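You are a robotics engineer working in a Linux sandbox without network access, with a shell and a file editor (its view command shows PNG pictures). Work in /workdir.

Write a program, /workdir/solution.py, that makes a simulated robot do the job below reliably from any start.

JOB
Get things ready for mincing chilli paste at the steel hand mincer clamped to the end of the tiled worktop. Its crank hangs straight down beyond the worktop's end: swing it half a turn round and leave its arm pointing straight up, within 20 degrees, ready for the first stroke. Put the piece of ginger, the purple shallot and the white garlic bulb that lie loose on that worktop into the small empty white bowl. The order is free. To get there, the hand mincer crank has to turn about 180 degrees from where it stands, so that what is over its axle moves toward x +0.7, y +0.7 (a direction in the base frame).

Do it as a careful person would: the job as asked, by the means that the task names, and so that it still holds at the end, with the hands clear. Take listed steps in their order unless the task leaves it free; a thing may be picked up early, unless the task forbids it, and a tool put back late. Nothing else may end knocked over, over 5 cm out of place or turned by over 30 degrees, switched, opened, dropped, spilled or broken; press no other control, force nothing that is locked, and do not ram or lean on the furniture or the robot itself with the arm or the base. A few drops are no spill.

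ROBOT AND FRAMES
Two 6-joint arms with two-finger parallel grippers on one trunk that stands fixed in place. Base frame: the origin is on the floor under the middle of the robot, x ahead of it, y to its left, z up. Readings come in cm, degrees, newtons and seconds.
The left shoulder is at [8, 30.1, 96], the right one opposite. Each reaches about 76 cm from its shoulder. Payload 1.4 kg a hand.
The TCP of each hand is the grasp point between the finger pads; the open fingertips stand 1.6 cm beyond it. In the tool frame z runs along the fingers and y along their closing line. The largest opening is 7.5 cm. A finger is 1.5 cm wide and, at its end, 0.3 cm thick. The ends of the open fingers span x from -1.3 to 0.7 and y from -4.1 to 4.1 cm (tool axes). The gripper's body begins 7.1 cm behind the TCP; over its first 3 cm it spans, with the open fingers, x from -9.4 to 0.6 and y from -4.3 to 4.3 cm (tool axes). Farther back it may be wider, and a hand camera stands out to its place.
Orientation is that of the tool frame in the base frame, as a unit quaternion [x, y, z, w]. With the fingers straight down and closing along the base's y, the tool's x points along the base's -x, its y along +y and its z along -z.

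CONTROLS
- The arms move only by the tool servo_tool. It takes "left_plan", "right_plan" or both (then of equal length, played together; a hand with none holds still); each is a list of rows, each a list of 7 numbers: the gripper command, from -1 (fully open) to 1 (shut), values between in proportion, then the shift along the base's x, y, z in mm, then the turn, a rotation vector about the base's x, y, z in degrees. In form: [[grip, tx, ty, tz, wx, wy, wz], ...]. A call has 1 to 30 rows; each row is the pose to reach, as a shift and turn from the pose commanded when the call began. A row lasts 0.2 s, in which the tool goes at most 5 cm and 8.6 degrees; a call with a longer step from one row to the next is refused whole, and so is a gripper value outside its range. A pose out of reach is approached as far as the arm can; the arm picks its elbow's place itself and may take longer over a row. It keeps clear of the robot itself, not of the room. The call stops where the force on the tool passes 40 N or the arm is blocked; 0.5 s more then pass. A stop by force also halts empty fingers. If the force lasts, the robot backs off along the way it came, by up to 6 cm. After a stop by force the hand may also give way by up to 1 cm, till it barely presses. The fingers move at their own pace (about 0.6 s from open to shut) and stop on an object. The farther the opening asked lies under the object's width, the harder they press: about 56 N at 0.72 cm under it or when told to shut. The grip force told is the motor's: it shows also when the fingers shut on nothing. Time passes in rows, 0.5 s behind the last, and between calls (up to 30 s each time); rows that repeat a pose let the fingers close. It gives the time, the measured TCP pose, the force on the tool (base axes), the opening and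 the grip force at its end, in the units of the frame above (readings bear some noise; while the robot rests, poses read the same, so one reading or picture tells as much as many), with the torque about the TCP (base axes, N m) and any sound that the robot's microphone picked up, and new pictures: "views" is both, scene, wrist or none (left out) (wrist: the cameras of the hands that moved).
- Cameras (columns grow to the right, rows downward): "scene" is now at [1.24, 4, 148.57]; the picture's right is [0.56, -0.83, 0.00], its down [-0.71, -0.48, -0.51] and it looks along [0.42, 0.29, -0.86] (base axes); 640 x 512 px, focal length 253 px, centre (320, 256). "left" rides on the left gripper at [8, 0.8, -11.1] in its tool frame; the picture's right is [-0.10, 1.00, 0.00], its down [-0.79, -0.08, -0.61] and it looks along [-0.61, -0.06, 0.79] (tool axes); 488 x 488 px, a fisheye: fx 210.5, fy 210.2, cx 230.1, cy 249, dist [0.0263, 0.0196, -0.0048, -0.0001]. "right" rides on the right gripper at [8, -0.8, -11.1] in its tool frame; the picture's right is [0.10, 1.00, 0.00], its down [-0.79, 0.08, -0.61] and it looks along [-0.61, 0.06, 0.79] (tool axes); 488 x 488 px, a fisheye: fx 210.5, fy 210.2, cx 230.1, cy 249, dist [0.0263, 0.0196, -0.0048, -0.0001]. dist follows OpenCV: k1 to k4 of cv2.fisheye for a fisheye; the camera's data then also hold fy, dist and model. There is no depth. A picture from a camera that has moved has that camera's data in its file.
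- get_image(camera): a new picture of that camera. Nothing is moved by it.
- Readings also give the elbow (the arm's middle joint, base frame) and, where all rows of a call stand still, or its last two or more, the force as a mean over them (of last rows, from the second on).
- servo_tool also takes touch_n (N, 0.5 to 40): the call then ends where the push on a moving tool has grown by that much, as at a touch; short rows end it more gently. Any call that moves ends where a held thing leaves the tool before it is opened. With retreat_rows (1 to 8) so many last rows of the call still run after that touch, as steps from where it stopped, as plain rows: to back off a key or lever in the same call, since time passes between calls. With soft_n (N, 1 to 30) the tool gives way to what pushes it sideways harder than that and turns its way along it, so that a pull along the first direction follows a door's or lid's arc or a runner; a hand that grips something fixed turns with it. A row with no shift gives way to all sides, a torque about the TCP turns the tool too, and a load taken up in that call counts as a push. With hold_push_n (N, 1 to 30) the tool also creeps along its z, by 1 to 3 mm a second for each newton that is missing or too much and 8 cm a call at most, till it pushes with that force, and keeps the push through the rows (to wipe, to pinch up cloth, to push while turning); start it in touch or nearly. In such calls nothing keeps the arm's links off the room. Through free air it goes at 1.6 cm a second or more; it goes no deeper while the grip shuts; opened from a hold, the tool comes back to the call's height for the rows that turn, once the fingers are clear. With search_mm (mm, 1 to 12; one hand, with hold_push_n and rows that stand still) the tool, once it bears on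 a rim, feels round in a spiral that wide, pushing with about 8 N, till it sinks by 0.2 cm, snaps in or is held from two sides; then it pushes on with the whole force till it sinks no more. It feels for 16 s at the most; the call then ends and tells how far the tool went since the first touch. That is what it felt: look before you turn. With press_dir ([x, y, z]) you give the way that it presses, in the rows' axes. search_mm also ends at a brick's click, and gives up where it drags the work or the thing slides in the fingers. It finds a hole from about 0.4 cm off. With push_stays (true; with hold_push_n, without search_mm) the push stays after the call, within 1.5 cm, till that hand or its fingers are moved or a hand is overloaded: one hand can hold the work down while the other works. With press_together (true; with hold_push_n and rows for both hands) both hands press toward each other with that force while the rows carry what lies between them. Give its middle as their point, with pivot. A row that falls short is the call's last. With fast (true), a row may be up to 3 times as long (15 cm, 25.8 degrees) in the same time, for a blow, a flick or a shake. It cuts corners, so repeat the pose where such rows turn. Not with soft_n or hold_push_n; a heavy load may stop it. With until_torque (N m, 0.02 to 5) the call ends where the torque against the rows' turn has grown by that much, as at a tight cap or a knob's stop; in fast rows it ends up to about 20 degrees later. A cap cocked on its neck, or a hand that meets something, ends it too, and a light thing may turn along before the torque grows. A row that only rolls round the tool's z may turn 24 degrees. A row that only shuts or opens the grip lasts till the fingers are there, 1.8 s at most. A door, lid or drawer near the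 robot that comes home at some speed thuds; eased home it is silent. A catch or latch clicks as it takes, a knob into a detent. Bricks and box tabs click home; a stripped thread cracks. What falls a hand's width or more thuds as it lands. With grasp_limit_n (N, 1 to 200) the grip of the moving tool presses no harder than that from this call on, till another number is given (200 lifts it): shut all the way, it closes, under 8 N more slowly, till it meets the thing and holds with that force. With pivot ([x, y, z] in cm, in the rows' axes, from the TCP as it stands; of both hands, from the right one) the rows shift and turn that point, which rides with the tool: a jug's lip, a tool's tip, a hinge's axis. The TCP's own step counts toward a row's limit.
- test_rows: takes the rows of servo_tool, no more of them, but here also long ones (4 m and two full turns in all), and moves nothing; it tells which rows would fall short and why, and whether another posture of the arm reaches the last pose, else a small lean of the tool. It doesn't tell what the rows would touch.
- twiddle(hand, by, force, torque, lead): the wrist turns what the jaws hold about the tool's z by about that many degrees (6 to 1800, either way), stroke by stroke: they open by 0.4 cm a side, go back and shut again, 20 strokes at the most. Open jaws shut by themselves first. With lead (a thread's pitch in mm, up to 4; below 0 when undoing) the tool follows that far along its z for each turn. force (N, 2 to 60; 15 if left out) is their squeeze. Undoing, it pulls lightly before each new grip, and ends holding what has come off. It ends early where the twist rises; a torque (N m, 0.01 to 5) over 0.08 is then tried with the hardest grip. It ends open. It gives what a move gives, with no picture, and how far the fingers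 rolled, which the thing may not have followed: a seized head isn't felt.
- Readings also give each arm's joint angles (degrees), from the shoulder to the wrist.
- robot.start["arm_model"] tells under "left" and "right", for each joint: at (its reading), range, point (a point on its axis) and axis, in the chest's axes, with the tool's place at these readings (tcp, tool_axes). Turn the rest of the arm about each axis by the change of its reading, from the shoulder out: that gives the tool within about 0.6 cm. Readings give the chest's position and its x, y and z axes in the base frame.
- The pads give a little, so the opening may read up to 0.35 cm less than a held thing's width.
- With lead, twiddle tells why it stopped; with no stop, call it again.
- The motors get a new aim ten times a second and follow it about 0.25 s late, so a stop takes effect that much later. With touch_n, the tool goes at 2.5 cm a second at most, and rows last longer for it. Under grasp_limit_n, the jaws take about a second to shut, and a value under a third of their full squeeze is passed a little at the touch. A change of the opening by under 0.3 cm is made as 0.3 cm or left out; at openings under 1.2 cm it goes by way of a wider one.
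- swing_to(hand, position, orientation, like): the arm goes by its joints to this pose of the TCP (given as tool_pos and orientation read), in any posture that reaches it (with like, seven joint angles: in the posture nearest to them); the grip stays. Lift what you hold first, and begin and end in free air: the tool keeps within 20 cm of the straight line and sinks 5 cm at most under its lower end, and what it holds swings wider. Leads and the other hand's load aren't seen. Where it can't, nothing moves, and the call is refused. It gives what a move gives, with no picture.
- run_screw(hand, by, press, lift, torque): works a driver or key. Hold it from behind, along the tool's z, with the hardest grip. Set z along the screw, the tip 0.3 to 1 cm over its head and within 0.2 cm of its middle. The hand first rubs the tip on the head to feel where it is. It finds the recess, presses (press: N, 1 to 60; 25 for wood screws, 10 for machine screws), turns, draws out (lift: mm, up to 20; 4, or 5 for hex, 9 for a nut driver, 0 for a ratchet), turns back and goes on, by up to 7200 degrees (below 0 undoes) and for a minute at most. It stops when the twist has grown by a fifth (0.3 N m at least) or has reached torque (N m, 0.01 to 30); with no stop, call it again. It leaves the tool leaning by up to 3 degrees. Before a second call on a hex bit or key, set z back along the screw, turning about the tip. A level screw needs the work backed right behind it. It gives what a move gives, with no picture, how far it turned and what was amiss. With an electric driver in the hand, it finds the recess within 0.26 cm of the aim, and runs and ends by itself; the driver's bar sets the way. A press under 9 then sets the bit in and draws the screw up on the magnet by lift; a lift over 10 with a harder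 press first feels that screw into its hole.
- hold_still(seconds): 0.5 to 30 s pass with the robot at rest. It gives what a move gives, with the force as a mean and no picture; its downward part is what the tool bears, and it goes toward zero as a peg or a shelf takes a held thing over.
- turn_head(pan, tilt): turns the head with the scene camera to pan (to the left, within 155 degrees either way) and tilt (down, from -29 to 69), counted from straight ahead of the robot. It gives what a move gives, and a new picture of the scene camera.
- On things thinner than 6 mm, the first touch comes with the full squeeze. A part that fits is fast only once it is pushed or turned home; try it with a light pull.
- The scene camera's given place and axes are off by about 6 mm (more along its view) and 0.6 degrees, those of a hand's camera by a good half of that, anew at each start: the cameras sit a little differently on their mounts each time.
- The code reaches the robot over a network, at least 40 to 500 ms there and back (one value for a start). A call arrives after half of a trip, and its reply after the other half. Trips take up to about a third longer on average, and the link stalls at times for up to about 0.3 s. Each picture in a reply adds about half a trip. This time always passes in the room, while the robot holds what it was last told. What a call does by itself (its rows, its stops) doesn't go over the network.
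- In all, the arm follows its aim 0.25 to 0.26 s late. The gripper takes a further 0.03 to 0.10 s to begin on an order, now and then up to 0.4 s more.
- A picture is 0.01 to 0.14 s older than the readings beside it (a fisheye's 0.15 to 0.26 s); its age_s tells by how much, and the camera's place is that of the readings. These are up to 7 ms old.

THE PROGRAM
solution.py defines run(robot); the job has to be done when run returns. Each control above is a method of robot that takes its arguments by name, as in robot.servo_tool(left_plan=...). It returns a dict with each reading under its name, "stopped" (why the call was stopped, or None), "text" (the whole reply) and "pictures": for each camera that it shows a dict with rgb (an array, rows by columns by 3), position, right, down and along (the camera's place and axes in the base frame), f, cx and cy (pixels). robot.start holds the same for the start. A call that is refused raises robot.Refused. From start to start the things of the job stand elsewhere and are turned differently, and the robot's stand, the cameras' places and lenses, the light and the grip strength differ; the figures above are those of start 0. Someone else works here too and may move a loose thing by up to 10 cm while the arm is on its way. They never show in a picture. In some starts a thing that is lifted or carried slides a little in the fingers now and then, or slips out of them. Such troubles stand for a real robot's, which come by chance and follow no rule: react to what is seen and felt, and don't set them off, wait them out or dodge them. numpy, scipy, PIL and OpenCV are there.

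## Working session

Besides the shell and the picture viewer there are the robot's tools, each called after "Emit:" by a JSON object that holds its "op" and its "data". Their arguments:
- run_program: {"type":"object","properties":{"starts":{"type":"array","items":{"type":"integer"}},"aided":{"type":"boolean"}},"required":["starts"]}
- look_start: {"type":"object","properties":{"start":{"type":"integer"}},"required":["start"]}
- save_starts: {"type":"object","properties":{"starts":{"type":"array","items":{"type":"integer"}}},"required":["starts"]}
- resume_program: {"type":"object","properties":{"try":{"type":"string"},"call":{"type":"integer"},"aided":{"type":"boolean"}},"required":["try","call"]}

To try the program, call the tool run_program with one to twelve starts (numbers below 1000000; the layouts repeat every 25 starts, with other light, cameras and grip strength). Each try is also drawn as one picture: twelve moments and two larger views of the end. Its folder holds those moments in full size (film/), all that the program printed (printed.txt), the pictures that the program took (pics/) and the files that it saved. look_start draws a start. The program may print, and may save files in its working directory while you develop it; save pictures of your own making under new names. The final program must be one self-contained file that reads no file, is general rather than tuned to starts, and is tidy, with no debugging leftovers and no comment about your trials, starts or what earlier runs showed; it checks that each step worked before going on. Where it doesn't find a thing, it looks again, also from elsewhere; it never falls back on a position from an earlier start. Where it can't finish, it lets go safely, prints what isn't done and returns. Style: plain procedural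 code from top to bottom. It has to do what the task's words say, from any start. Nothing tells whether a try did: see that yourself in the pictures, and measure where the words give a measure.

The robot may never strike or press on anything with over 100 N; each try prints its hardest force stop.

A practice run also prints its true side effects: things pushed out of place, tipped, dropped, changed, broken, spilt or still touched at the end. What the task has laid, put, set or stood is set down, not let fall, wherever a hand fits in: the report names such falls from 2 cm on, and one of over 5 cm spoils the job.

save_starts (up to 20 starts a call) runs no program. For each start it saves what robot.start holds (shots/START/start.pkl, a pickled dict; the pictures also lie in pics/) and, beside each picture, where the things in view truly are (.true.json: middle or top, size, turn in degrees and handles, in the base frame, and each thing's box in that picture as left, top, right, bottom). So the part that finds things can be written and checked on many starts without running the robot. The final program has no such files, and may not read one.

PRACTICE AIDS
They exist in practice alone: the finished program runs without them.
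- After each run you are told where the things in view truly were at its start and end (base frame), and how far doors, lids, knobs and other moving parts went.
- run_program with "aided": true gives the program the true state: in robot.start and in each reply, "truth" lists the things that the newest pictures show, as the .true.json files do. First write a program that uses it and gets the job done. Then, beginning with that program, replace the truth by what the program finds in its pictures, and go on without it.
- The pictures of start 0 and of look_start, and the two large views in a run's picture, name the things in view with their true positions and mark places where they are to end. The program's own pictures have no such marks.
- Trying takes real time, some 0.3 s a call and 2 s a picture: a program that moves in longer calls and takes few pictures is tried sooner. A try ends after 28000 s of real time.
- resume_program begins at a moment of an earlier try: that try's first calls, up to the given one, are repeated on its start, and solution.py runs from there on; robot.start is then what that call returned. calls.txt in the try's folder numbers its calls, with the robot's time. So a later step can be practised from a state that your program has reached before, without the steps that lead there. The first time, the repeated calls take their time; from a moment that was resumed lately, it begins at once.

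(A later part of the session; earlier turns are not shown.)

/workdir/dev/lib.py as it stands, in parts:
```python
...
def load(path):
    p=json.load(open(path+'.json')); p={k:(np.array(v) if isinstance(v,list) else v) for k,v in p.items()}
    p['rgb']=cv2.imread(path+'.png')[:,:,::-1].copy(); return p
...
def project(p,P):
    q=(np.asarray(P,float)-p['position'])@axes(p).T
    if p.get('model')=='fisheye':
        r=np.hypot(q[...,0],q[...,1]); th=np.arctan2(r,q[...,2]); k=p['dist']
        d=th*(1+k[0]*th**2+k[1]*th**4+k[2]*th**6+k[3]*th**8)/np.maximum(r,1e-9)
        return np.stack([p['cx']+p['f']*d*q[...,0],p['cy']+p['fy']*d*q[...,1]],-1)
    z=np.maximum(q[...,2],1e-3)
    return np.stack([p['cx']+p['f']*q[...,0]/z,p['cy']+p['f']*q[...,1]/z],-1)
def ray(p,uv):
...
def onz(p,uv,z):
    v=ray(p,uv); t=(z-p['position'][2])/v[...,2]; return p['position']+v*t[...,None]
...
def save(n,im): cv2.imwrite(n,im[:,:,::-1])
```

View /workdir/runs/004_start0/film.png

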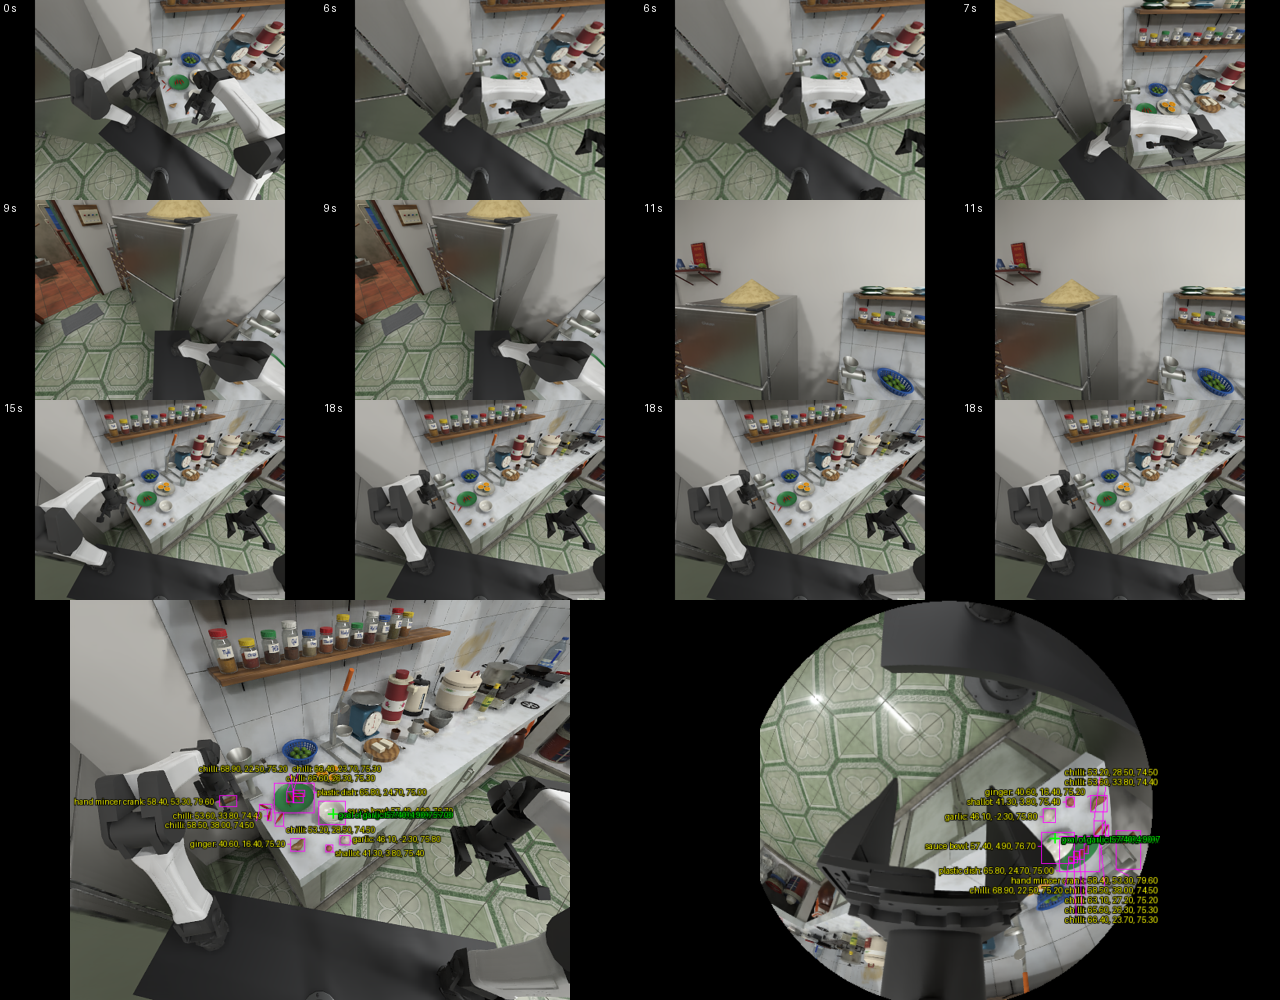

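```bash
cd /workdir/dev; python3 -c "
from lib import *
r='../runs/004_start0/pics/'
a=load(r+'004_scene')['rgb'];b=load(r+'005_scene')['rgb']
c=load(r+'011_left')['rgb'][::-1,::-1];d=load(r+'010_scene')['rgb']
c=cv2.copyMakeBorder(np.ascontiguousarray(c),12,12,76,76,0)
d=cv2.resize(d[180:340,190:390],(640,512),interpolation=cv2.INTER_CUBIC)
save('m.png',np.vstack([np.hstack([a,b]),np.hstack([c,d])]))
"
```

```text
(no output)
```

View /workdir/dev/m.png

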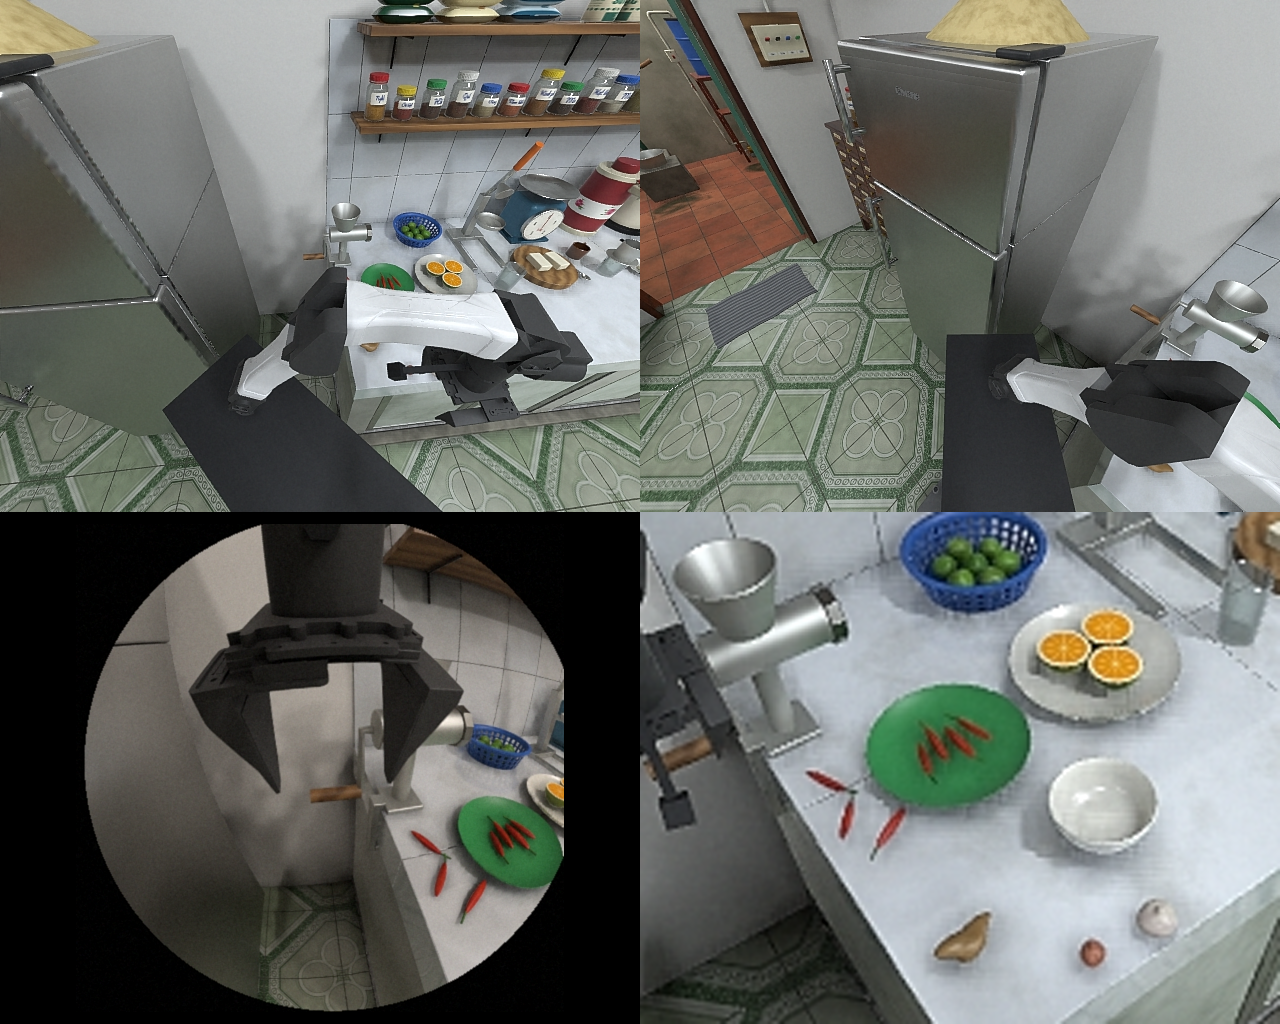

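```bash
cd /workdir/dev; cat >> lib.py <<'E'
def tri(obs):
    A=np.zeros((3,3));b=np.zeros(3)
    for p,uv in obs:
        v=ray(p,np.array(uv,float));M=np.eye(3)-np.outer(v,v);A+=M;b+=M@p['position']
    return np.linalg.solve(A,b)
U=np.array([.7071,.7071,0]);A=np.array([-.7071,.7071,0])
E
cat > kin.py <<'E'
import numpy as np,pickle
from scipy.spatial.transform import Rotation as Rot
from scipy.optimize import least_squares
ST=pickle.load(open('/workdir/shots/0/start.pkl','rb'))
def fk(hand,q,st=ST,pts=False):
    m=st['arm_model'][hand];R=np.eye(3);t=np.zeros(3);P=[]
    for i in range(7):
        p=np.array(m['point'][i]);P.append(R@p+t)
        if i==2: continue
        a=np.array(m['axis'][i]);a/=np.linalg.norm(a)
        Ri=Rot.from_rotvec(a*np.radians(q[i]-m['at'][i])).as_matrix()
        t=t+R@(p-Ri@p);R=R@Ri
    c=np.array(st['chest position'])
    T=Rot.from_matrix(R@np.array(m['tool_axes']).T)
    if pts: return R@m['tcp']+t+c,T,np.array(P)+c
    return R@m['tcp']+t+c,T
def ik(hand,pos,R,q0=None,margin=0):
    m=ST['arm_model'][hand];idx=[0,1,3,4,5,6];rg=np.array(m['range'])[idx]
    q0=np.array(m['at'] if q0 is None else q0)
    def full(x): q=np.zeros(7);q[idx]=x;return q
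    def f(x):
        p,T=fk(hand,full(x));return np.r_[p-pos,(T*R.inv()).as_rotvec(degrees=True)*.3]
    lo,hi=rg[:,0]+margin,rg[:,1]-margin
    r=least_squares(f,np.clip(q0[idx],lo+1e-3,hi-1e-3),bounds=(lo,hi))
    return full(r.x),np.linalg.norm(r.fun)
DOWN=Rot.from_quat([0,1,0,0])
def ori(head,tilt,roll=0): return Rot.from_euler('z',head,degrees=True)*Rot.from_euler('y',-tilt,degrees=True)*DOWN*Rot.from_euler('z',roll,degrees=True)
E
python3 -c "
from lib import *
from kin import *
r='../runs/004_start0/pics/'
a=load(r+'004_scene');piv=np.array([61.8,49.9,88.4])
def f(n,P): print(n,P.round(1),'u',((P-piv)@U).round(1),'a',((P-piv)@A).round(1))
f('fridge back foot',onz(a,np.array([260,314.]),0))
f('fridge front foot left',onz(a,np.array([30,412.]),0))
f('fridge front foot',onz(a,np.array([150,435.]),0))
for uv in [(174,36),(215,175)]:
  v=ray(a,np.array(uv,float)); t=((piv+20*U-a['position'])@U)/(v@U); f('fr',a['position']+t*v)
for uv in [(304,257),(325,256),(325,236)]:
  v=ray(a,np.array(uv,float)); t=((piv-a['position'])@U)/(v@U); f('grip',a['position']+t*v)
print(fk('left',[-18.5, 23.4, 0.0, 89.2, 49.3, 98.2, 24.2])[0])
l=load(r+'011_left');print(l['position'],project(l,[57.0, 54.7, 77.4]),487-project(l,[57.0, 54.7, 77.4])+[76,524])
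for H in [(57,54.7),(67.6,51.2),(60.5,58.3)]:
  print(H)
  for tilt in [30,45,60,75,90]:
    out=[]
    for ang in [0,45,90,135,180]:
      P=np.array([*H,88.4])-11*np.sin(np.radians(ang))*U-[0,0,11*np.cos(np.radians(ang))]
      q,e=ik('left',P,ori(45,tilt))
      out.append(f'{e:.1f}:'+','.join(f'{x:.0f}' for x in q[[0,1,3,4,5,6]]))
    print(tilt,' | '.join(out))
"

```

```text
fridge back foot [47.8 97.4  0. ] u 23.7 a 43.6
fridge front foot left [-67.7 143.9   0. ] u -25.1 a 158.0
fridge front foot [-32.1  86.1   0. ] u -40.8 a 92.0
fr [ 45.9  94.  144. ] u 20.0 a 42.4
fr [ 45.4  94.5 103.7] u 20.0 a 43.1
grip [54.  57.7 76.3] u 0.0 a 11.1
grip [60.1 51.6 76.2] u -0.0 a 2.4
grip [60.  51.7 87. ] u 0.0 a 2.6
[44.7646645  43.58425093 92.18460357]
[36.04 36.33 99.96] [233.48506045 224.83783493] [329.51493955 786.16216507]
(57, 54.7)
30 0.0:-24,61,62,29,100,18 | 0.0:-21,42,90,20,102,21 | 0.0:-19,29,92,32,103,23 | 0.0:-21,34,67,52,102,21 | 1.3:-24,60,14,74,100,18
45 0.0:-22,52,86,-1,106,16 | 0.0:-18,36,109,-6,108,20 | 0.0:-16,21,111,7,110,21 | 0.0:-18,22,91,25,108,20 | 0.0:-22,39,58,41,106,16
60 0.0:-21,51,102,-31,111,13 | 0.0:-16,36,122,-35,115,15 | 0.0:-13,18,126,-20,117,17 | 0.0:-16,15,110,-2,115,15 | 0.0:-21,27,85,10,111,13
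75 0.0:-19,57,109,-60,115,7 | 0.0:-14,44,130,-66,120,9 | 0.0:-11,23,137,-52,123,10 | 0.0:-14,14,125,-32,120,9 | 0.0:-19,24,104,-21,115,7
90 0.0:-18,68,109,-87,117,-0 | 1.3:-12,53,130,-88,123,2 | 0.1:-9,37,142,-88,126,0 | 0.0:-12,22,134,-66,123,-0 | 0.0:-18,27,115,-52,117,-0
(67.6, 51.2)
30 2.6:-17,86,14,46,103,24 | 0.0:-13,66,45,43,105,28 | 0.0:-11,54,50,50,106,30 | 1.6:-13,64,14,71,105,27 | 5.8:-17,65,14,58,103,22
45 0.0:-15,77,36,26,111,22 | 0.0:-11,54,75,12,113,26 | 0.0:-9,41,78,22,115,27 | 0.0:-11,46,52,42,113,26 | 2.5:-15,65,14,53,110,20
60 0.0:-13,67,66,-9,117,17 | 0.0:-8,50,92,-17,121,20 | 0.0:-6,36,97,-7,123,22 | 0.0:-8,35,80,11,121,20 | 0.0:-13,54,39,30,117,17
75 0.0:-12,69,78,-39,122,10 | 0.0:-6,54,102,-47,127,12 | 0.0:-4,38,110,-38,130,13 | 0.0:-6,33,97,-21,127,12 | 0.0:-12,44,71,-7,122,10
90 0.0:-11,78,78,-66,124,-0 | 0.0:-5,64,103,-77,130,-0 | 0.0:-2,47,115,-71,133,-0 | 0.0:-5,37,107,-54,130,-0 | 0.0:-11,45,85,-39,124,-0
(60.5, 58.3)
30 0.1:-26,85,14,52,99,17 | 0.0:-23,52,72,28,101,19 | 0.0:-22,39,76,37,101,20 | 0.0:-23,49,42,61,101,19 | 3.7:-26,63,14,65,99,15
45 0.0:-25,62,67,8,104,15 | 0.0:-21,44,94,-0,107,17 | 0.0:-20,30,98,10,108,19 | 0.0:-21,32,76,29,107,17 | 0.1:-25,63,14,60,104,15
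60 0.0:-23,58,86,-22,109,11 | 0.0:-19,42,110,-29,112,13 | 0.0:-17,26,115,-18,114,15 | 0.0:-19,24,98,1,112,13 | 0.0:-23,39,68,15,109,11
75 0.0:-22,62,95,-51,112,6 | 0.0:-18,48,118,-59,116,8 | 0.0:-15,29,126,-49,118,8 | 0.0:-18,22,114,-30,116,8 | 0.0:-22,33,89,-16,112,6
90 0.0:-21,72,95,-77,114,-0 | 0.1:-17,59,119,-88,119,0 | 0.0:-14,40,131,-81,121,-0 | 0.0:-17,28,123,-62,118,-0 | 0.0:-21,35,101,-47,114,-0
```

```bash
cd /workdir/dev; cat > base.py <<'E'
import numpy as np, pickle, cv2
from scipy.spatial.transform import Rotation as Rot
DOWN=Rot.from_quat([0,1,0,0])
U=np.array([.7071,.7071,0]);A=np.array([-.7071,.7071,0]);Z=np.array([0,0,1.])
def ori(head,tilt,roll=0): return Rot.from_euler('z',head,degrees=True)*Rot.from_euler('y',-tilt,degrees=True)*DOWN*Rot.from_euler('z',roll,degrees=True)
LOG=[]
S={}
def note(r,tag=''):
    for k,v in r.items():
        if k not in('pictures','text'): S[k]=v
    LOG.append(dict(S,tag=tag,pictures=r.get('pictures')))
    return r
def dump(): pickle.dump(LOG,open('log.pkl','wb'))
def pose(hand): return np.array(S[hand+'_tool_pos']),Rot.from_quat(S[hand+'_orientation'])
def brief(hand,tag=''):
    print(tag,'t',S['clock'],S[hand+'_tool_pos'],'F',S[hand+'_contact_force'],'T',S[hand+'_torque'],'gap',S[hand+'_finger_gap'],S[hand+'_grasp_force'],np.round(S[hand+'_joint angles']).astype(int).tolist(),S['stopped'] or '')
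def path(robot,hand,poses,grip=-1,views='none',tag='',step=3,**kw):
    p0,R0=pose(hand); pa,Ra=p0,R0; rows=[]
    for pb,Rb in poses:
        d=np.array(pb)-pa; w=(Rb*Ra.inv()).as_rotvec(degrees=True)
        n=int(max(np.linalg.norm(d)/step,np.linalg.norm(w)/7.5))+1
        for k in range(1,n+1):
            Rk=Rot.from_rotvec(w*k/n,degrees=True)*Ra
            rows.append([grip,*((pa+d*k/n-p0)*10),*(Rk*R0.inv()).as_rotvec(degrees=True)])
        pa,Ra=np.array(pb),Rb
    r=note(robot.servo_tool(**{hand+'_plan':[[float(x) for x in r] for r in rows]},views=views,**kw),tag)
    brief(hand,tag)
    return r
def go(robot,hand,pos,R,**kw): return path(robot,hand,[(np.array(pos,float),R)],**kw)
def truth(name):
    return TR.get(name)
TR={}
def upd(r):
    for t in r.get('truth') or []: TR[t['name']]=t
E
cat > e1.py <<'E'
def run(robot):
    note(robot.start)
    go(robot,'right',[34,-8,112],ori(45,30))
    go(robot,'right',[34,0,122],ori(90,90))
    note(robot.turn_head(pan=-10,tilt=40),'r0')
    for roll in [-45,-90,0,45,90]:
        go(robot,'right',[34,0,122],ori(90,90,roll),views='scene',tag='r%d'%roll)
    for g in [-1,-0.5,0,0.5,1]:
        path(robot,'right',[pose('right')]*4,grip=g,views='wrist',tag='g%g'%g)
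    dump()
E
cat base.py e1.py > ../solution.py; python3 -c "
from kin import *
for roll in [0,90,-90]:
    print(ik('right',np.array([34,0,122.]),ori(90,90,roll)))
print(ik('right',np.array([34,-8,112.]),ori(45,30)))
"
```

```text
(array([ 2.55363866e+01, -7.00784340e+00,  0.00000000e+00,  1.01188173e+02,
       -4.18844728e+00,  2.55387278e+01,  5.96714832e-03]), np.float64(1.6544109014264194e-10))
(array([ 22.43750264,   0.97634635,   0.        , 103.68768692,
       -14.67037183,  22.43672933,  90.00458153]), np.float64(1.5118734634400542e-14))
(array([ 29.54691048, -16.43464114,   0.        , 118.64838989,
       -12.22776301,  29.54839656, -89.9892511 ]), np.float64(1.8432255057115538e-14))
(array([37.17609429,  8.28708202,  0.        , 64.71225892, 77.22394881,
       86.09891866, -6.78483783]), np.float64(3.407072720300647e-11))
```

Emit:
{"op": "run_program", "data": {"starts": [4]}}

```text
start 4: the program ran to its end; ended at 28 s after 13 calls; force stops 0; side effects: none; picture: runs/005_start4/film.png
truly, at the start (base frame, cm): hand mincer crank middle [61.9, 49.8, 79.6], turned to 0.0 degrees (shut 0.0, open 360.0); ginger middle [47.2, 14.9, 75.2], turned -111.0 degrees; sauce bowl middle [57.3, -4.3, 76.7], turned 102.0 degrees; shallot middle [50.8, 9.3, 75.4], turned 115.0 degrees; garlic middle [42.3, 3.3, 75.8], turned 114.0 degrees; chilli middle [56.8, 24.9, 74.5], turned 165.0 degrees; chilli middle [57.1, 30.3, 74.4], turned 6.0 degrees; chilli middle [62.0, 34.5, 74.5], turned -109.0 degrees; chilli middle [66.7, 23.7, 75.2], turned -150.0 degrees
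truly, at the end (base frame, cm): hand mincer crank middle [61.9, 49.8, 79.6], turned to 0.0 degrees (shut 0.0, open 360.0); ginger middle [47.2, 14.9, 75.2], turned -111.0 degrees; sauce bowl middle [57.3, -4.3, 76.7], turned 102.0 degrees; shallot middle [50.8, 9.3, 75.4], turned 115.0 degrees; garlic middle [42.3, 3.3, 75.8], turned 114.0 degrees; chilli middle [56.8, 24.9, 74.5], turned 165.0 degrees; chilli middle [57.1, 30.3, 74.4], turned 6.0 degrees; chilli middle [62.0, 34.5, 74.5], turned -109.0 degrees; chilli middle [66.7, 23.7, 75.2], turned -150.0 degrees
truly, parts that move: hand mincer crank turns from 0 (shut) to 360 (open) degrees: 0 at the start, 0 to 0 on the way, 0 at the end
 t 2.4 [33.75, -8.02, 111.51] F [-2.7, -0.8, -5.1] T [-0.04, 0.0, -0.05] gap 7.5 0.1 [38, 9, 0, 65, 78, 87, -6] 
 t 5.2 [34.13, -0.03, 123.01] F [-1.0, 1.1, 2.4] T [-0.04, 0.04, -0.06] gap 7.5 0.0 [25, -7, 0, 101, -7, 25, 2] 
r-45 t 8.9 [34.32, 0.1, 121.76] F [1.6, 1.1, 3.4] T [-0.04, 0.06, -0.03] gap 7.5 0.1 [28, -13, 0, 109, -6, 28, -44] 
r-90 t 11.1 [34.05, 0.04, 121.76] F [3.2, 1.2, 2.1] T [-0.01, 0.11, 0.01] gap 7.5 0.0 [29, -16, 0, 118, -12, 29, -90] 
r0 t 14.4 [33.57, -0.06, 122.06] F [-3.5, -1.3, -4.2] T [0.03, -0.1, -0.03] gap 7.5 0.1 [26, -8, 0, 102, -3, 26, -2] 
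r45 t 16.6 [34.04, 0.08, 122.04] F [-3.9, -0.4, -3.7] T [0.03, -0.09, -0.06] gap 7.5 0.0 [23, -1, 0, 99, -7, 24, 45] 
r90 t 18.9 [34.08, -0.11, 122.43] F [1.5, 1.6, 2.3] T [-0.01, 0.04, -0.01] gap 7.5 0.1 [22, 1, 0, 103, -15, 22, 91] 
g-1 t 20.5 [34.08, -0.11, 122.42] F [0.4, 0.3, 0.8] T [0.05, 0.0, -0.03] gap 7.5 0.0 [22, 1, 0, 103, -15, 22, 91] 
g-0.5 t 22.3 [34.12, -0.1, 122.25] F [-1.6, 0.3, 0.0] T [-0.01, -0.01, -0.04] gap 5.61 0.0 [22, 1, 0, 103, -15, 22, 90] 
g0 t 24.2 [34.07, -0.11, 122.35] F [0.8, 0.8, 2.2] T [-0.02, 0.03, -0.04] gap 3.81 0.2 [22, 1, 0, 103, -15, 22, 91] 
g0.5 t 26.0 [34.08, -0.11, 122.34] F [0.1, 1.0, 2.1] T [-0.05, 0.04, 0.0] gap 1.89 0.0 [22, 1, 0, 104, -16, 22, 91] 
g1 t 27.8 [34.08, -0.1, 122.22] F [0.1, 1.4, 0.8] T [-0.03, 0.03, -0.02] gap 0.0 45.8 [22, 1, 0, 104, -15, 22, 91]
```

```bash
cd /workdir/dev; python3 -c "
from lib import *
L=pickle.load(open('../runs/005_start4/log.pkl','rb'))
ims=[]
for e in L:
    if e['tag'].startswith('r') and e['pictures']:
        p=e['pictures']['scene'];im=p['rgb']
        P=np.array(e['right_tool_pos']);R=Rot.from_quat(e['right_orientation'])
        c=project(p,P+R.apply([0,0,-8])).astype(int)
        im=cv2.getRectSubPix(im,(280,240),(float(c[0]),float(c[1])))
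        im=(255*(cv2.resize(im,None,fx=2,fy=2,interpolation=cv2.INTER_CUBIC)/255.)**.6).astype(np.uint8)
        for v,col in [([0,0,0],(255,0,0)),([8,-.8,-11.1],(0,255,0)),([-4.4,0,-16.6],(0,0,255)),([0,3.75,1.6],(255,255,0)),([0,-3.75,1.6],(255,255,0))]:
            uv=(project(p,P+R.apply(v))-c)*2+[280,240]
            cv2.circle(im,tuple(int(x) for x in uv),3,col,-1)
        cv2.putText(im,e['tag'],(5,20),0,.7,(255,0,0),2)
        ims.append(im)
print(len(ims))
save('m.png',np.vstack([np.hstack(ims[1:3]),np.hstack([ims[3],ims[5]])]))
ims=[(255*(e['pictures']['right']['rgb']/255.)**.6).astype(np.uint8) for e in L if e['tag'] in ('g-1','g0','g1')]
save('m2.png',np.hstack(ims))
"
```

```text
6
```

View /workdir/dev/m.png

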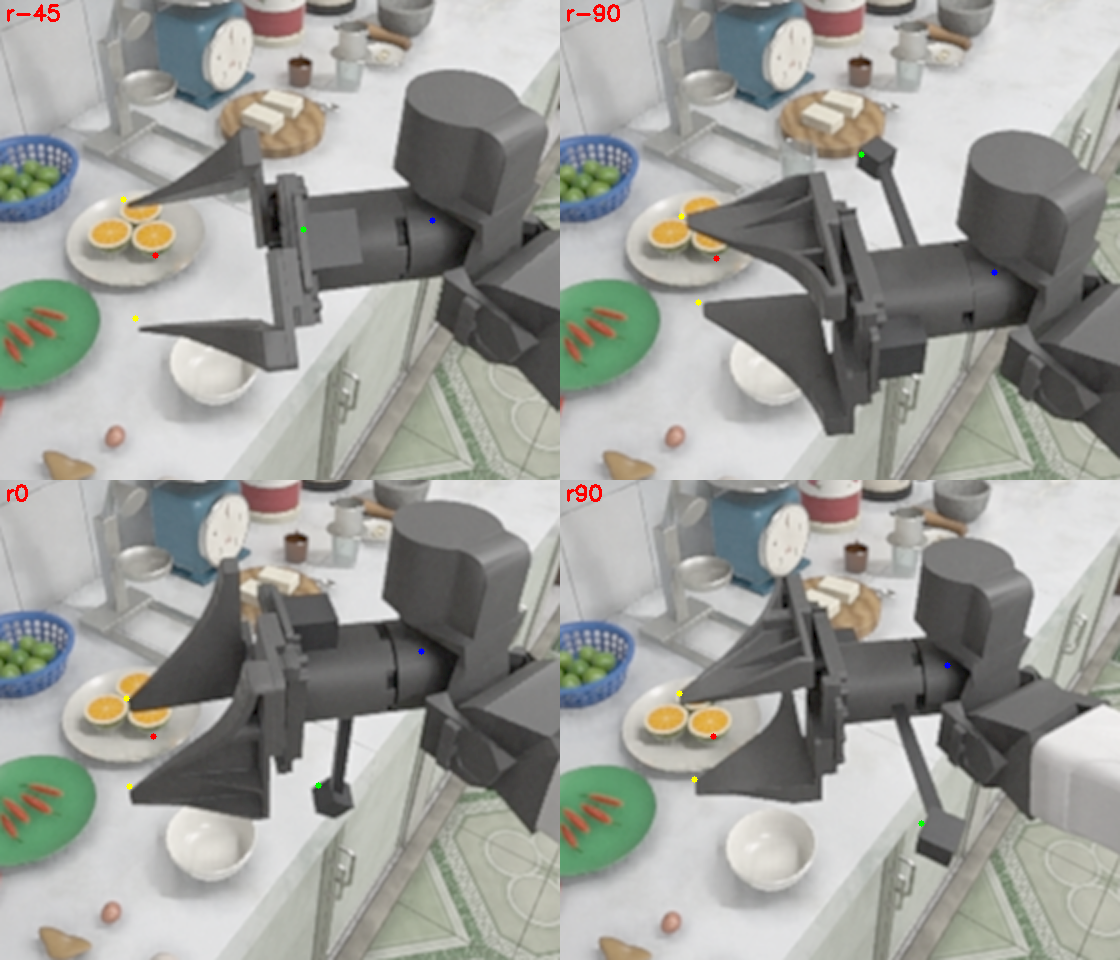

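View /workdir/dev/m2.png

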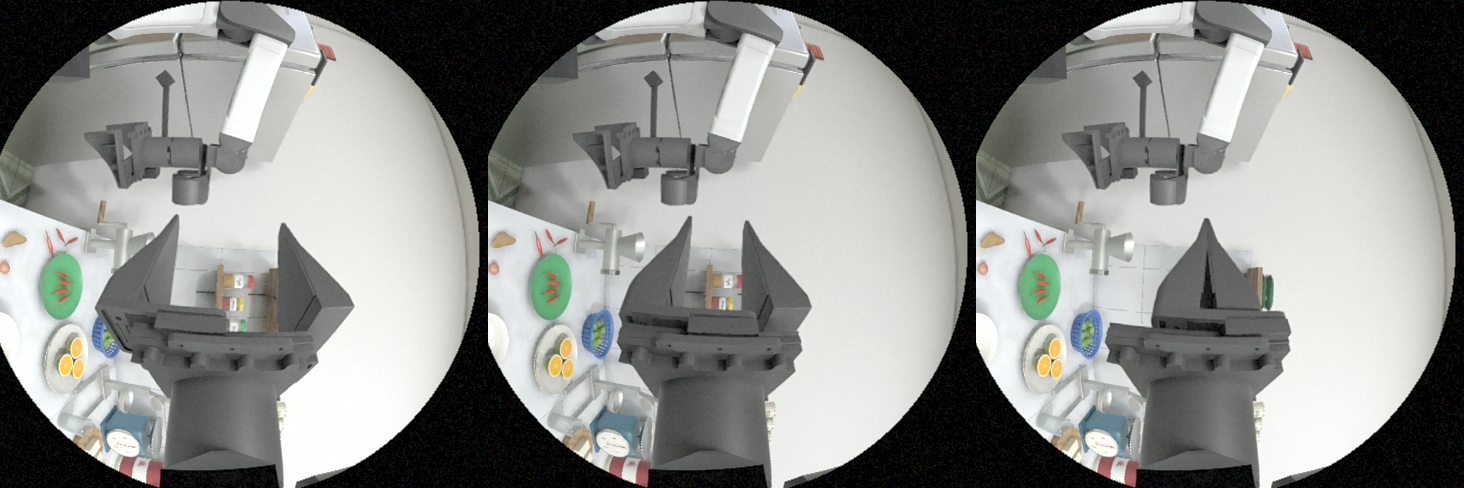

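```bash
cd /workdir/dev; python3 -c "
from lib import *
L=pickle.load(open('../runs/005_start4/log.pkl','rb'))
E={e['tag']:e for e in L}
def toolcam(e,h,dy=0):
    p=dict(e['pictures'][h]);P=np.array(e[h+'_tool_pos']);R=Rot.from_quat(e[h+'_orientation']).inv()
    p['position']=R.apply(p['position']-P)-[0,dy,0]
    for k in ['right','down','along']: p[k]=R.apply(p[k])
    return p
print({k:v for k,v in toolcam(E['g-1'],'right').items() if k!='rgb'})
for n,sg,uvs in [('tip',1,[(283,222),(258,220),(231,218)]),('outer',1,[(354,306),(323,304),(286,301)]),('tip-',-1,[(177,214),(202,216),(229,218)]),('outer-',-1,[(95,303),(132,301),(177,301)])]:
    print(n,tri([(toolcam(E[t],'right',sg*g/2),uv) for t,g,uv in zip(['g-1','g0','g1'],[7.5,3.81,0],uvs)]).round(2))
p=toolcam(E['g-1'],'right');print(project(p,np.array([[0,3.75,1.6],[0,-3.75,1.6],[0,0,0]])))
ims=[]
for t in ['r-45','r-90','r0','r90']:
  p=toolcam(E[t],'right') if 0 else dict(E[t]['pictures']['scene']);e=E[t]
  P=np.array(e['right_tool_pos']);R=Rot.from_quat(e['right_orientation'])
  print(t,R.inv().apply(p['position']-P).round(1))
# side view of a finger: inner plane y=+-3.75
e=E['r0'];p=e['pictures']['scene'];P=np.array(e['right_tool_pos']);R=Rot.from_quat(e['right_orientation'])
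sg=-np.sign(R.inv().apply(p['position']-P)[1])
X,Zz=np.meshgrid(np.arange(-12,11,.04),np.arange(-16,4,.04))
for e in [E['r0'],E['r-90']]:
  p=e['pictures']['scene'];P=np.array(e['right_tool_pos']);R=Rot.from_quat(e['right_orientation']);sg=-np.sign(R.inv().apply(p['position']-P)[1])
  uv=project(p,P+R.apply(np.stack([X,np.full_like(X,sg*3.75),Zz],-1).reshape(-1,3))).reshape(*X.shape,2).astype(np.float32)
  im=cv2.remap(p['rgb'],uv[...,0],uv[...,1],cv2.INTER_CUBIC);im=(255*(im/255.)**.6).astype(np.uint8)
  for x in range(-12,11,2): cv2.line(im,(int((x+12)*25),0),(int((x+12)*25),999),(255,0,0) if x==0 else (0,150,255),1)
  for z in range(-16,4,2): cv2.line(im,(0,int((z+16)*25)),(999,int((z+16)*25)),(255,0,0) if z==0 else (0,150,255),1)
  ims.append(im)
save('m.png',np.hstack(ims))
"
```

```text
{'position': array([  7.94813121,  -0.84776499, -11.11763036]), 'right': array([ 0.09857449,  0.99506267, -0.0016117 ]), 'down': array([-0.7866912 ,  0.07700083, -0.61244827]), 'along': array([-0.60946224,  0.06163186,  0.79052645]), 'f': 210.5, 'cx': 230.1, 'cy': 249.0, 'fy': 210.2, 'dist': array([ 0.0263,  0.0196, -0.0048, -0.0001]), 'model': 'fisheye', 'age_s': 0.243}
tip [0.71 0.01 1.9 ]
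outer [ 0.72  2.43 -5.47]
tip- [ 0.58 -0.17  2.02]
outer- [ 1.05 -2.24 -6.23]
[[281.34566441 232.95874808]
 [178.49517069 224.43896795]
 [230.7485102  241.46182182]]
r-45 [-42.1   1.   -1.9]
r-90 [-30.1 -29.2  -1.5]
r0 [-29.7  28.8  -1.8]
r90 [29.7 29.  -1.3]
```

View /workdir/dev/m.png

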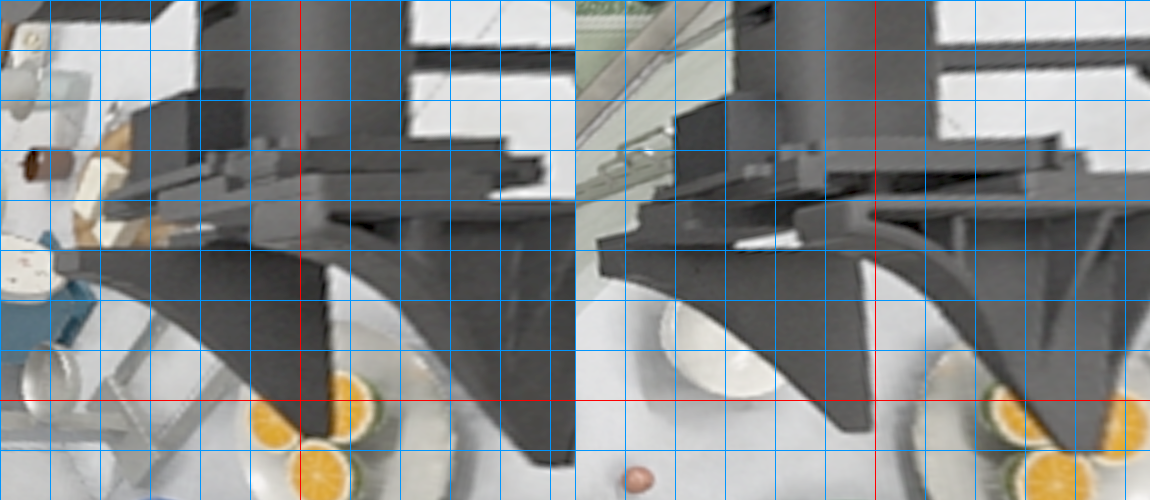

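```bash
cd /workdir/dev; cat > e2.py <<'E'
def run(robot):
    note(robot.start); upd(robot.start)
    go(robot,'right',[28,-35,99],DOWN)
    c=TR['hand mincer crank'];H=np.array(c['handles'][0]);C=H+[0,0,11]
    go(robot,'left',H-22*U+[0,0,18],ori(45,30,0),views='wrist',tag='far')
    R=ori(45,70,-90);z=R.apply([0,0,1])
    go(robot,'left',H-12*z+[0,0,4],R,views='wrist',tag='pre12')
    go(robot,'left',H-5*z,R,views='wrist',tag='pre5')
    go(robot,'left',H+1.0*z,R,views='both',tag='at',step=1.5)
    path(robot,'left',[pose('left')]*6,grip=1,grasp_limit_n=15,views='wrist',tag='grip')
    off=pose('left')[0]-H
    print('off',off)
    def at(d): return C+off-11*np.sin(np.radians(d))*U-11*np.cos(np.radians(d))*Z
    for d in range(0,180,30):
        r=path(robot,'left',[(at(d+k*5),R) for k in range(1,7)],grip=1,views='wrist',tag='turn%d'%(d+30));upd(r)
        print('   want',at(d+30).round(2),'now',TR['hand mincer crank']['now'],TR['hand mincer crank']['handles'])
        if d==60:
            r=path(robot,'left',[pose('left')]*6,grip=-.2,views='wrist',tag='open');upd(r)
            print('   now',TR['hand mincer crank']['now'])
            r=path(robot,'left',[pose('left')]*6,grip=1,views='wrist',tag='close');upd(r)
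    r=path(robot,'left',[pose('left')]*6,grip=-1,views='wrist',tag='open');upd(r)
    print('   now',TR['hand mincer crank']['now'])
    r=go(robot,'left',pose('left')[0]-8*z,R,views='both',tag='back');upd(r)
    print('   now',TR['hand mincer crank']['now'])
    dump()
E
cat base.py e2.py > ../solution.py
```

```text
(no output)
```

Emit:
{"op": "run_program", "data": {"starts": [0], "aided": true}}

```text
start 0: the program ran to its end; ended at 41 s after 16 calls; force stops 0; side effects: none; picture: runs/006_start0/film.png
truly, at the start (base frame, cm): hand mincer crank middle [58.4, 53.3, 79.6], turned to 0.0 degrees (shut 0.0, open 360.0); ginger middle [40.6, 16.4, 75.2], turned -30.0 degrees; sauce bowl middle [57.4, 4.9, 76.7], turned -162.0 degrees; shallot middle [41.3, 3.8, 75.4], turned 162.0 degrees; garlic middle [46.1, -2.3, 75.8], turned -40.0 degrees; chilli middle [53.2, 28.5, 74.5], turned 165.0 degrees; chilli middle [53.6, 33.8, 74.4], turned 6.0 degrees; chilli middle [58.5, 38.0, 74.5], turned -109.0 degrees
truly, at the end (base frame, cm): hand mincer crank middle [58.9, 53.9, 79.6], turned to -4.9 degrees (shut 0.0, open 360.0); ginger middle [40.6, 16.4, 75.2], turned -30.0 degrees; sauce bowl middle [57.4, 4.9, 76.7], turned -162.0 degrees; shallot middle [41.3, 3.8, 75.4], turned 162.0 degrees; garlic middle [46.1, -2.3, 75.8], turned -40.0 degrees; chilli middle [53.6, 33.8, 74.4], turned 6.0 degrees; chilli middle [58.5, 38.0, 74.5], turned -109.0 degrees; chilli middle [53.2, 28.5, 74.5], turned 165.0 degrees; chilli middle [63.1, 27.2, 75.2], turned -150.0 degrees; chilli middle [65.6, 26.3, 75.3], turned 40.0 degrees; plastic dish middle [65.8, 24.7, 75.0], turned -135.0 degrees; chilli middle [66.4, 23.7, 75.3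], turned -131.0 degrees; chilli middle [68.9, 22.5, 75.2], turned 62.0 degrees
truly, parts that move: hand mincer crank turns from 0 (shut) to 360 (open) degrees: 0 at the start, -4.9 to 83.4 on the way, -4.9 at the end
 90, -11] 
far t 5.5 [41.17, 38.94, 95.34] F [1.7, -0.1, 0.6] T [-0.08, 0.07, -0.08] gap 7.5 0.1 [-10, 6, 0, 106, 43, 106, 30] 
pre12 t 8.8 [48.98, 46.9, 85.4] F [-3.6, 0.5, 3.7] T [-0.04, 0.1, -0.08] gap 7.5 0.3 [-17, 32, 0, 144, -63, 117, 101] 
pre5 t 10.3 [53.9, 51.37, 79.53] F [-2.7, -1.5, 3.9] T [-0.03, 0.02, 0.04] gap 7.5 0.1 [-22, 52, 0, 126, -68, 112, 99] 
at t 11.9 [57.85, 55.36, 77.42] F [-2.8, -1.7, 3.4] T [0.0, -0.05, 0.04] gap 7.5 0.1 [-25, 61, 0, 111, -62, 109, 97] 
grip t 17.3 [57.66, 55.22, 76.56] F [-0.5, -1.2, 1.0] T [0.07, 0.14, 0.05] gap 2.39 15.4 [-25, 61, 0, 111, -60, 109, 97] 
off [ 0.66  0.52 -0.84]
turn30 t 19.2 [54.17, 51.36, 77.84] F [4.1, 2.6, -3.7] T [-0.03, 0.42, -0.26] gap 2.36 13.1 [-22, 56, 0, 125, -70, 110, 97] 
   want [53.77 51.33 78.03] now 29.0 [[53.2, 51.0, 78.8]]
turn60 t 21.1 [51.01, 48.19, 81.79] F [4.7, 3.0, -6.0] T [0.14, 0.27, -0.28] gap 2.41 16.6 [-19, 44, 0, 138, -69, 114, 99] 
   want [50.92 48.48 82.06] now 58.4 [[50.4, 48.1, 82.7]]
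turn90 t 23.0 [49.65, 46.94, 86.29] F [6.9, 3.2, -6.4] T [0.09, 0.18, -0.19] gap 2.39 15.0 [-18, 29, 0, 143, -57, 115, 100] 
   want [49.88 47.44 87.56] now 82.5 [[49.3, 47.0, 87.0]]
open t 25.1 [49.27, 47.21, 86.37] F [3.9, 1.3, -4.8] T [0.06, -0.06, -0.12] gap 4.5 0.6 [-18, 28, 0, 143, -57, 116, 101] 
   now 76.7
close t 28.8 [48.68, 46.96, 85.56] F [1.2, -1.6, 0.6] T [0.03, 0.08, -0.06] gap 2.38 15.3 [-17, 28, 0, 144, -55, 116, 101] 
turn120 t 30.8 [48.66, 46.83, 87.25] F [-10.0, -8.5, -8.1] T [-0.2, -0.36, 0.25] gap 2.43 17.9 [-18, 20, 0, 140, -36, 114, 101] 
   want [50.92 48.48 93.06] now 83.4 [[49.3, 47.0, 87.2]]
turn150 t 33.6 [49.19, 47.34, 84.68] F [-0.7, -2.1, -1.3] T [-0.11, 0.07, 0.25] gap 2.7 16.7 [-21, 22, 0, 126, -9, 108, 98] stopped in row 8 (left hand): the arm was blocked (hand on something outside); the commanded pose is now the measured one
   want [53.77 51.33 97.09] now 70.6 [[49.7, 47.4, 84.8]]
turn180 t 36.8 [50.25, 48.43, 82.07] F [-2.0, -0.8, 0.9] T [-0.16, 0.12, 0.28] gap 2.79 17.1 [-23, 29, 0, 118, -2, 104, 96] stopped in row 10 (left hand): the arm was blocked (hand on something outside); the commanded pose is now the measured one
   want [57.66 55.22 98.56] now 55.9 [[50.5, 48.3, 82.3]]
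open t 39.1 [50.59, 48.58, 82.34] F [-2.0, -1.3, 1.5] T [-0.13, 0.05, 0.05] gap 7.47 0.0 [-23, 29, 0, 118, -3, 104, 96] 
   now -4.9
back t 40.7 [45.62, 43.53, 85.28] F [1.0, 0.4, 0.8] T [-0.01, 0.17, -0.08] gap 7.47 0.1 [-12, 31, 0, 155, -73, 121, 102] 
   now -4.9
```

```bash
cd /workdir/dev; cat > mos.py <<'E'
import sys
from lib import *
def mosaic(ims,cols,size=None):
    if size: ims=[cv2.resize(i,size,interpolation=cv2.INTER_AREA if size[0]<i.shape[1] else cv2.INTER_CUBIC) for i in ims]
    while len(ims)%cols: ims.append(ims[0]*0)
    return np.vstack([np.hstack(ims[i:i+cols]) for i in range(0,len(ims),cols)])
def lab(im,t):
    im=np.ascontiguousarray(im).copy();cv2.putText(im,str(t),(5,22),0,.7,(255,255,0),2);return im
E
python3 -c "
from mos import *
L=pickle.load(open('../runs/006_start0/log.pkl','rb'))
ims=[lab((255*(e['pictures']['left']['rgb'][::-1,::-1]/255.)**.7).astype(np.uint8),e['tag']) for e in L[1:] if e['pictures'] and e['tag'] in ['far','pre12','pre5','at','grip','turn60','turn90','close','turn120','turn150','turn180','back']]
save('m.png',mosaic(ims,4,(360,360)))
"
```

```text
(no output)
```

View /workdir/dev/m.png

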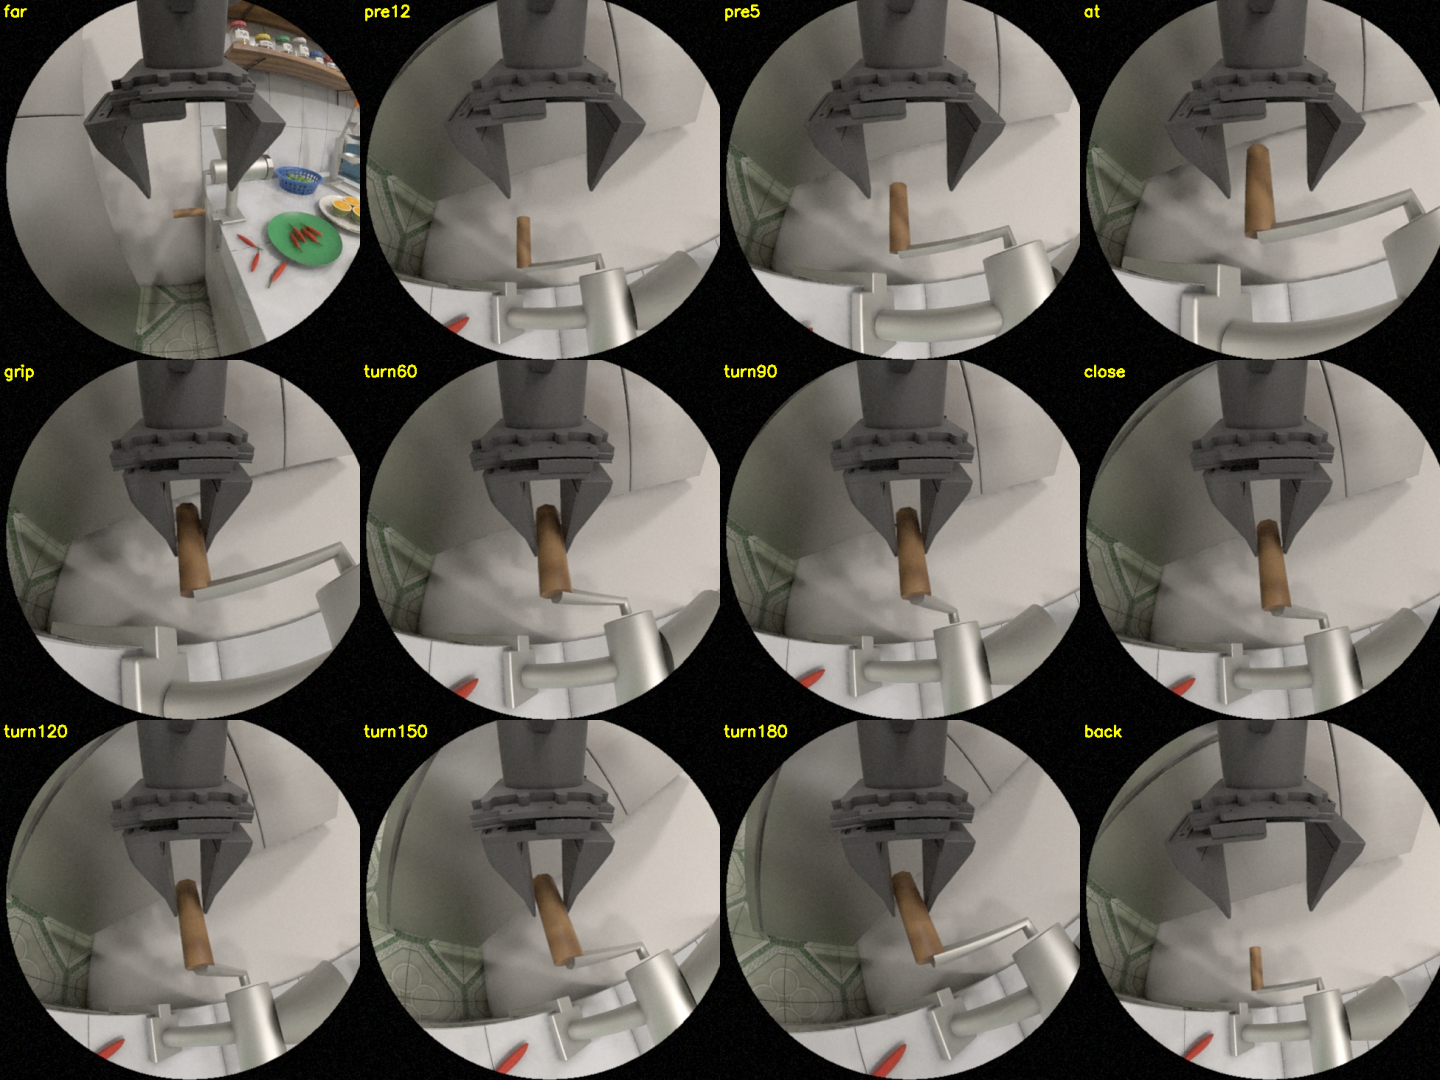

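```bash
cd /workdir/dev; python3 - <<'E'
s=open('base.py').read()
s=s.replace("p0,R0=pose(hand); pa,Ra=p0,R0; rows=[]","p0,R0=cmd(hand); pa,Ra=p0,R0; rows=[]")
s=s.replace("    brief(hand,tag)\n    return r","    CMD[hand]=pose(hand) if r['stopped'] else (pa,Ra)\n    LOG[-1]['cmd']=dict(CMD)\n    p,R=pose(hand)\n    brief(hand,tag+' e%s r%s'%((p-pa).round(1).tolist(),(R*Ra.inv()).as_rotvec(degrees=True).round(1).tolist()))\n    return r")
s=s.replace("def brief","CMD={}\ndef cmd(hand): return CMD.setdefault(hand,pose(hand))\ndef brief")
open('base.py','w').write(s)
E
cat > e3.py <<'E'
def run(robot):
    note(robot.start); upd(robot.start)
    go(robot,'right',[28,-35,99],DOWN)
    note(robot.get_image(camera='scene'));upd(S)
    c=TR['hand mincer crank'];H=np.array(c['handles'][0]);C=H+[0,0,11]
    go(robot,'left',H-22*U+[0,0,18],ori(45,30,0),tag='far')
    R=ori(45,70,-90);z=R.apply([0,0,1])
    go(robot,'left',H-10*z+[0,0,2],R,views='wrist',tag='pre10')
    go(robot,'left',H-4*z,R,views='wrist',tag='pre4')
    go(robot,'left',H+1.0*z,R,views='wrist',tag='at',step=1.5)
    path(robot,'left',[cmd('left')]*3,grip=1,grasp_limit_n=10,views='wrist',tag='grip')
    off=pose('left')[0]-H
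    print('off',off)
    def at(d): return C+off-11*np.sin(np.radians(d))*U-11*np.cos(np.radians(d))*Z
    for d in range(0,180,30):
        r=path(robot,'left',[(at(d+k*5),R) for k in range(1,7)],grip=1,views='wrist',tag='turn%d'%(d+30));upd(r)
        v=pose('left')[0]-off-C
        print('   est',np.degrees(np.arctan2(-v@U,-v[2])).round(1),'now',TR['hand mincer crank']['now'],TR['hand mincer crank']['handles'])
    r=path(robot,'left',[cmd('left')]*6,grip=-1,views='wrist',tag='open');upd(r)
    print('   now',TR['hand mincer crank']['now'])
    r=go(robot,'left',cmd('left')[0]-8*z,R,views='both',tag='back');upd(r)
    print('   now',TR['hand mincer crank']['now'])
    robot.hold_still(seconds=30)
    dump()
E
cat base.py e3.py > ../solution.py
```

```text
(no output)
```

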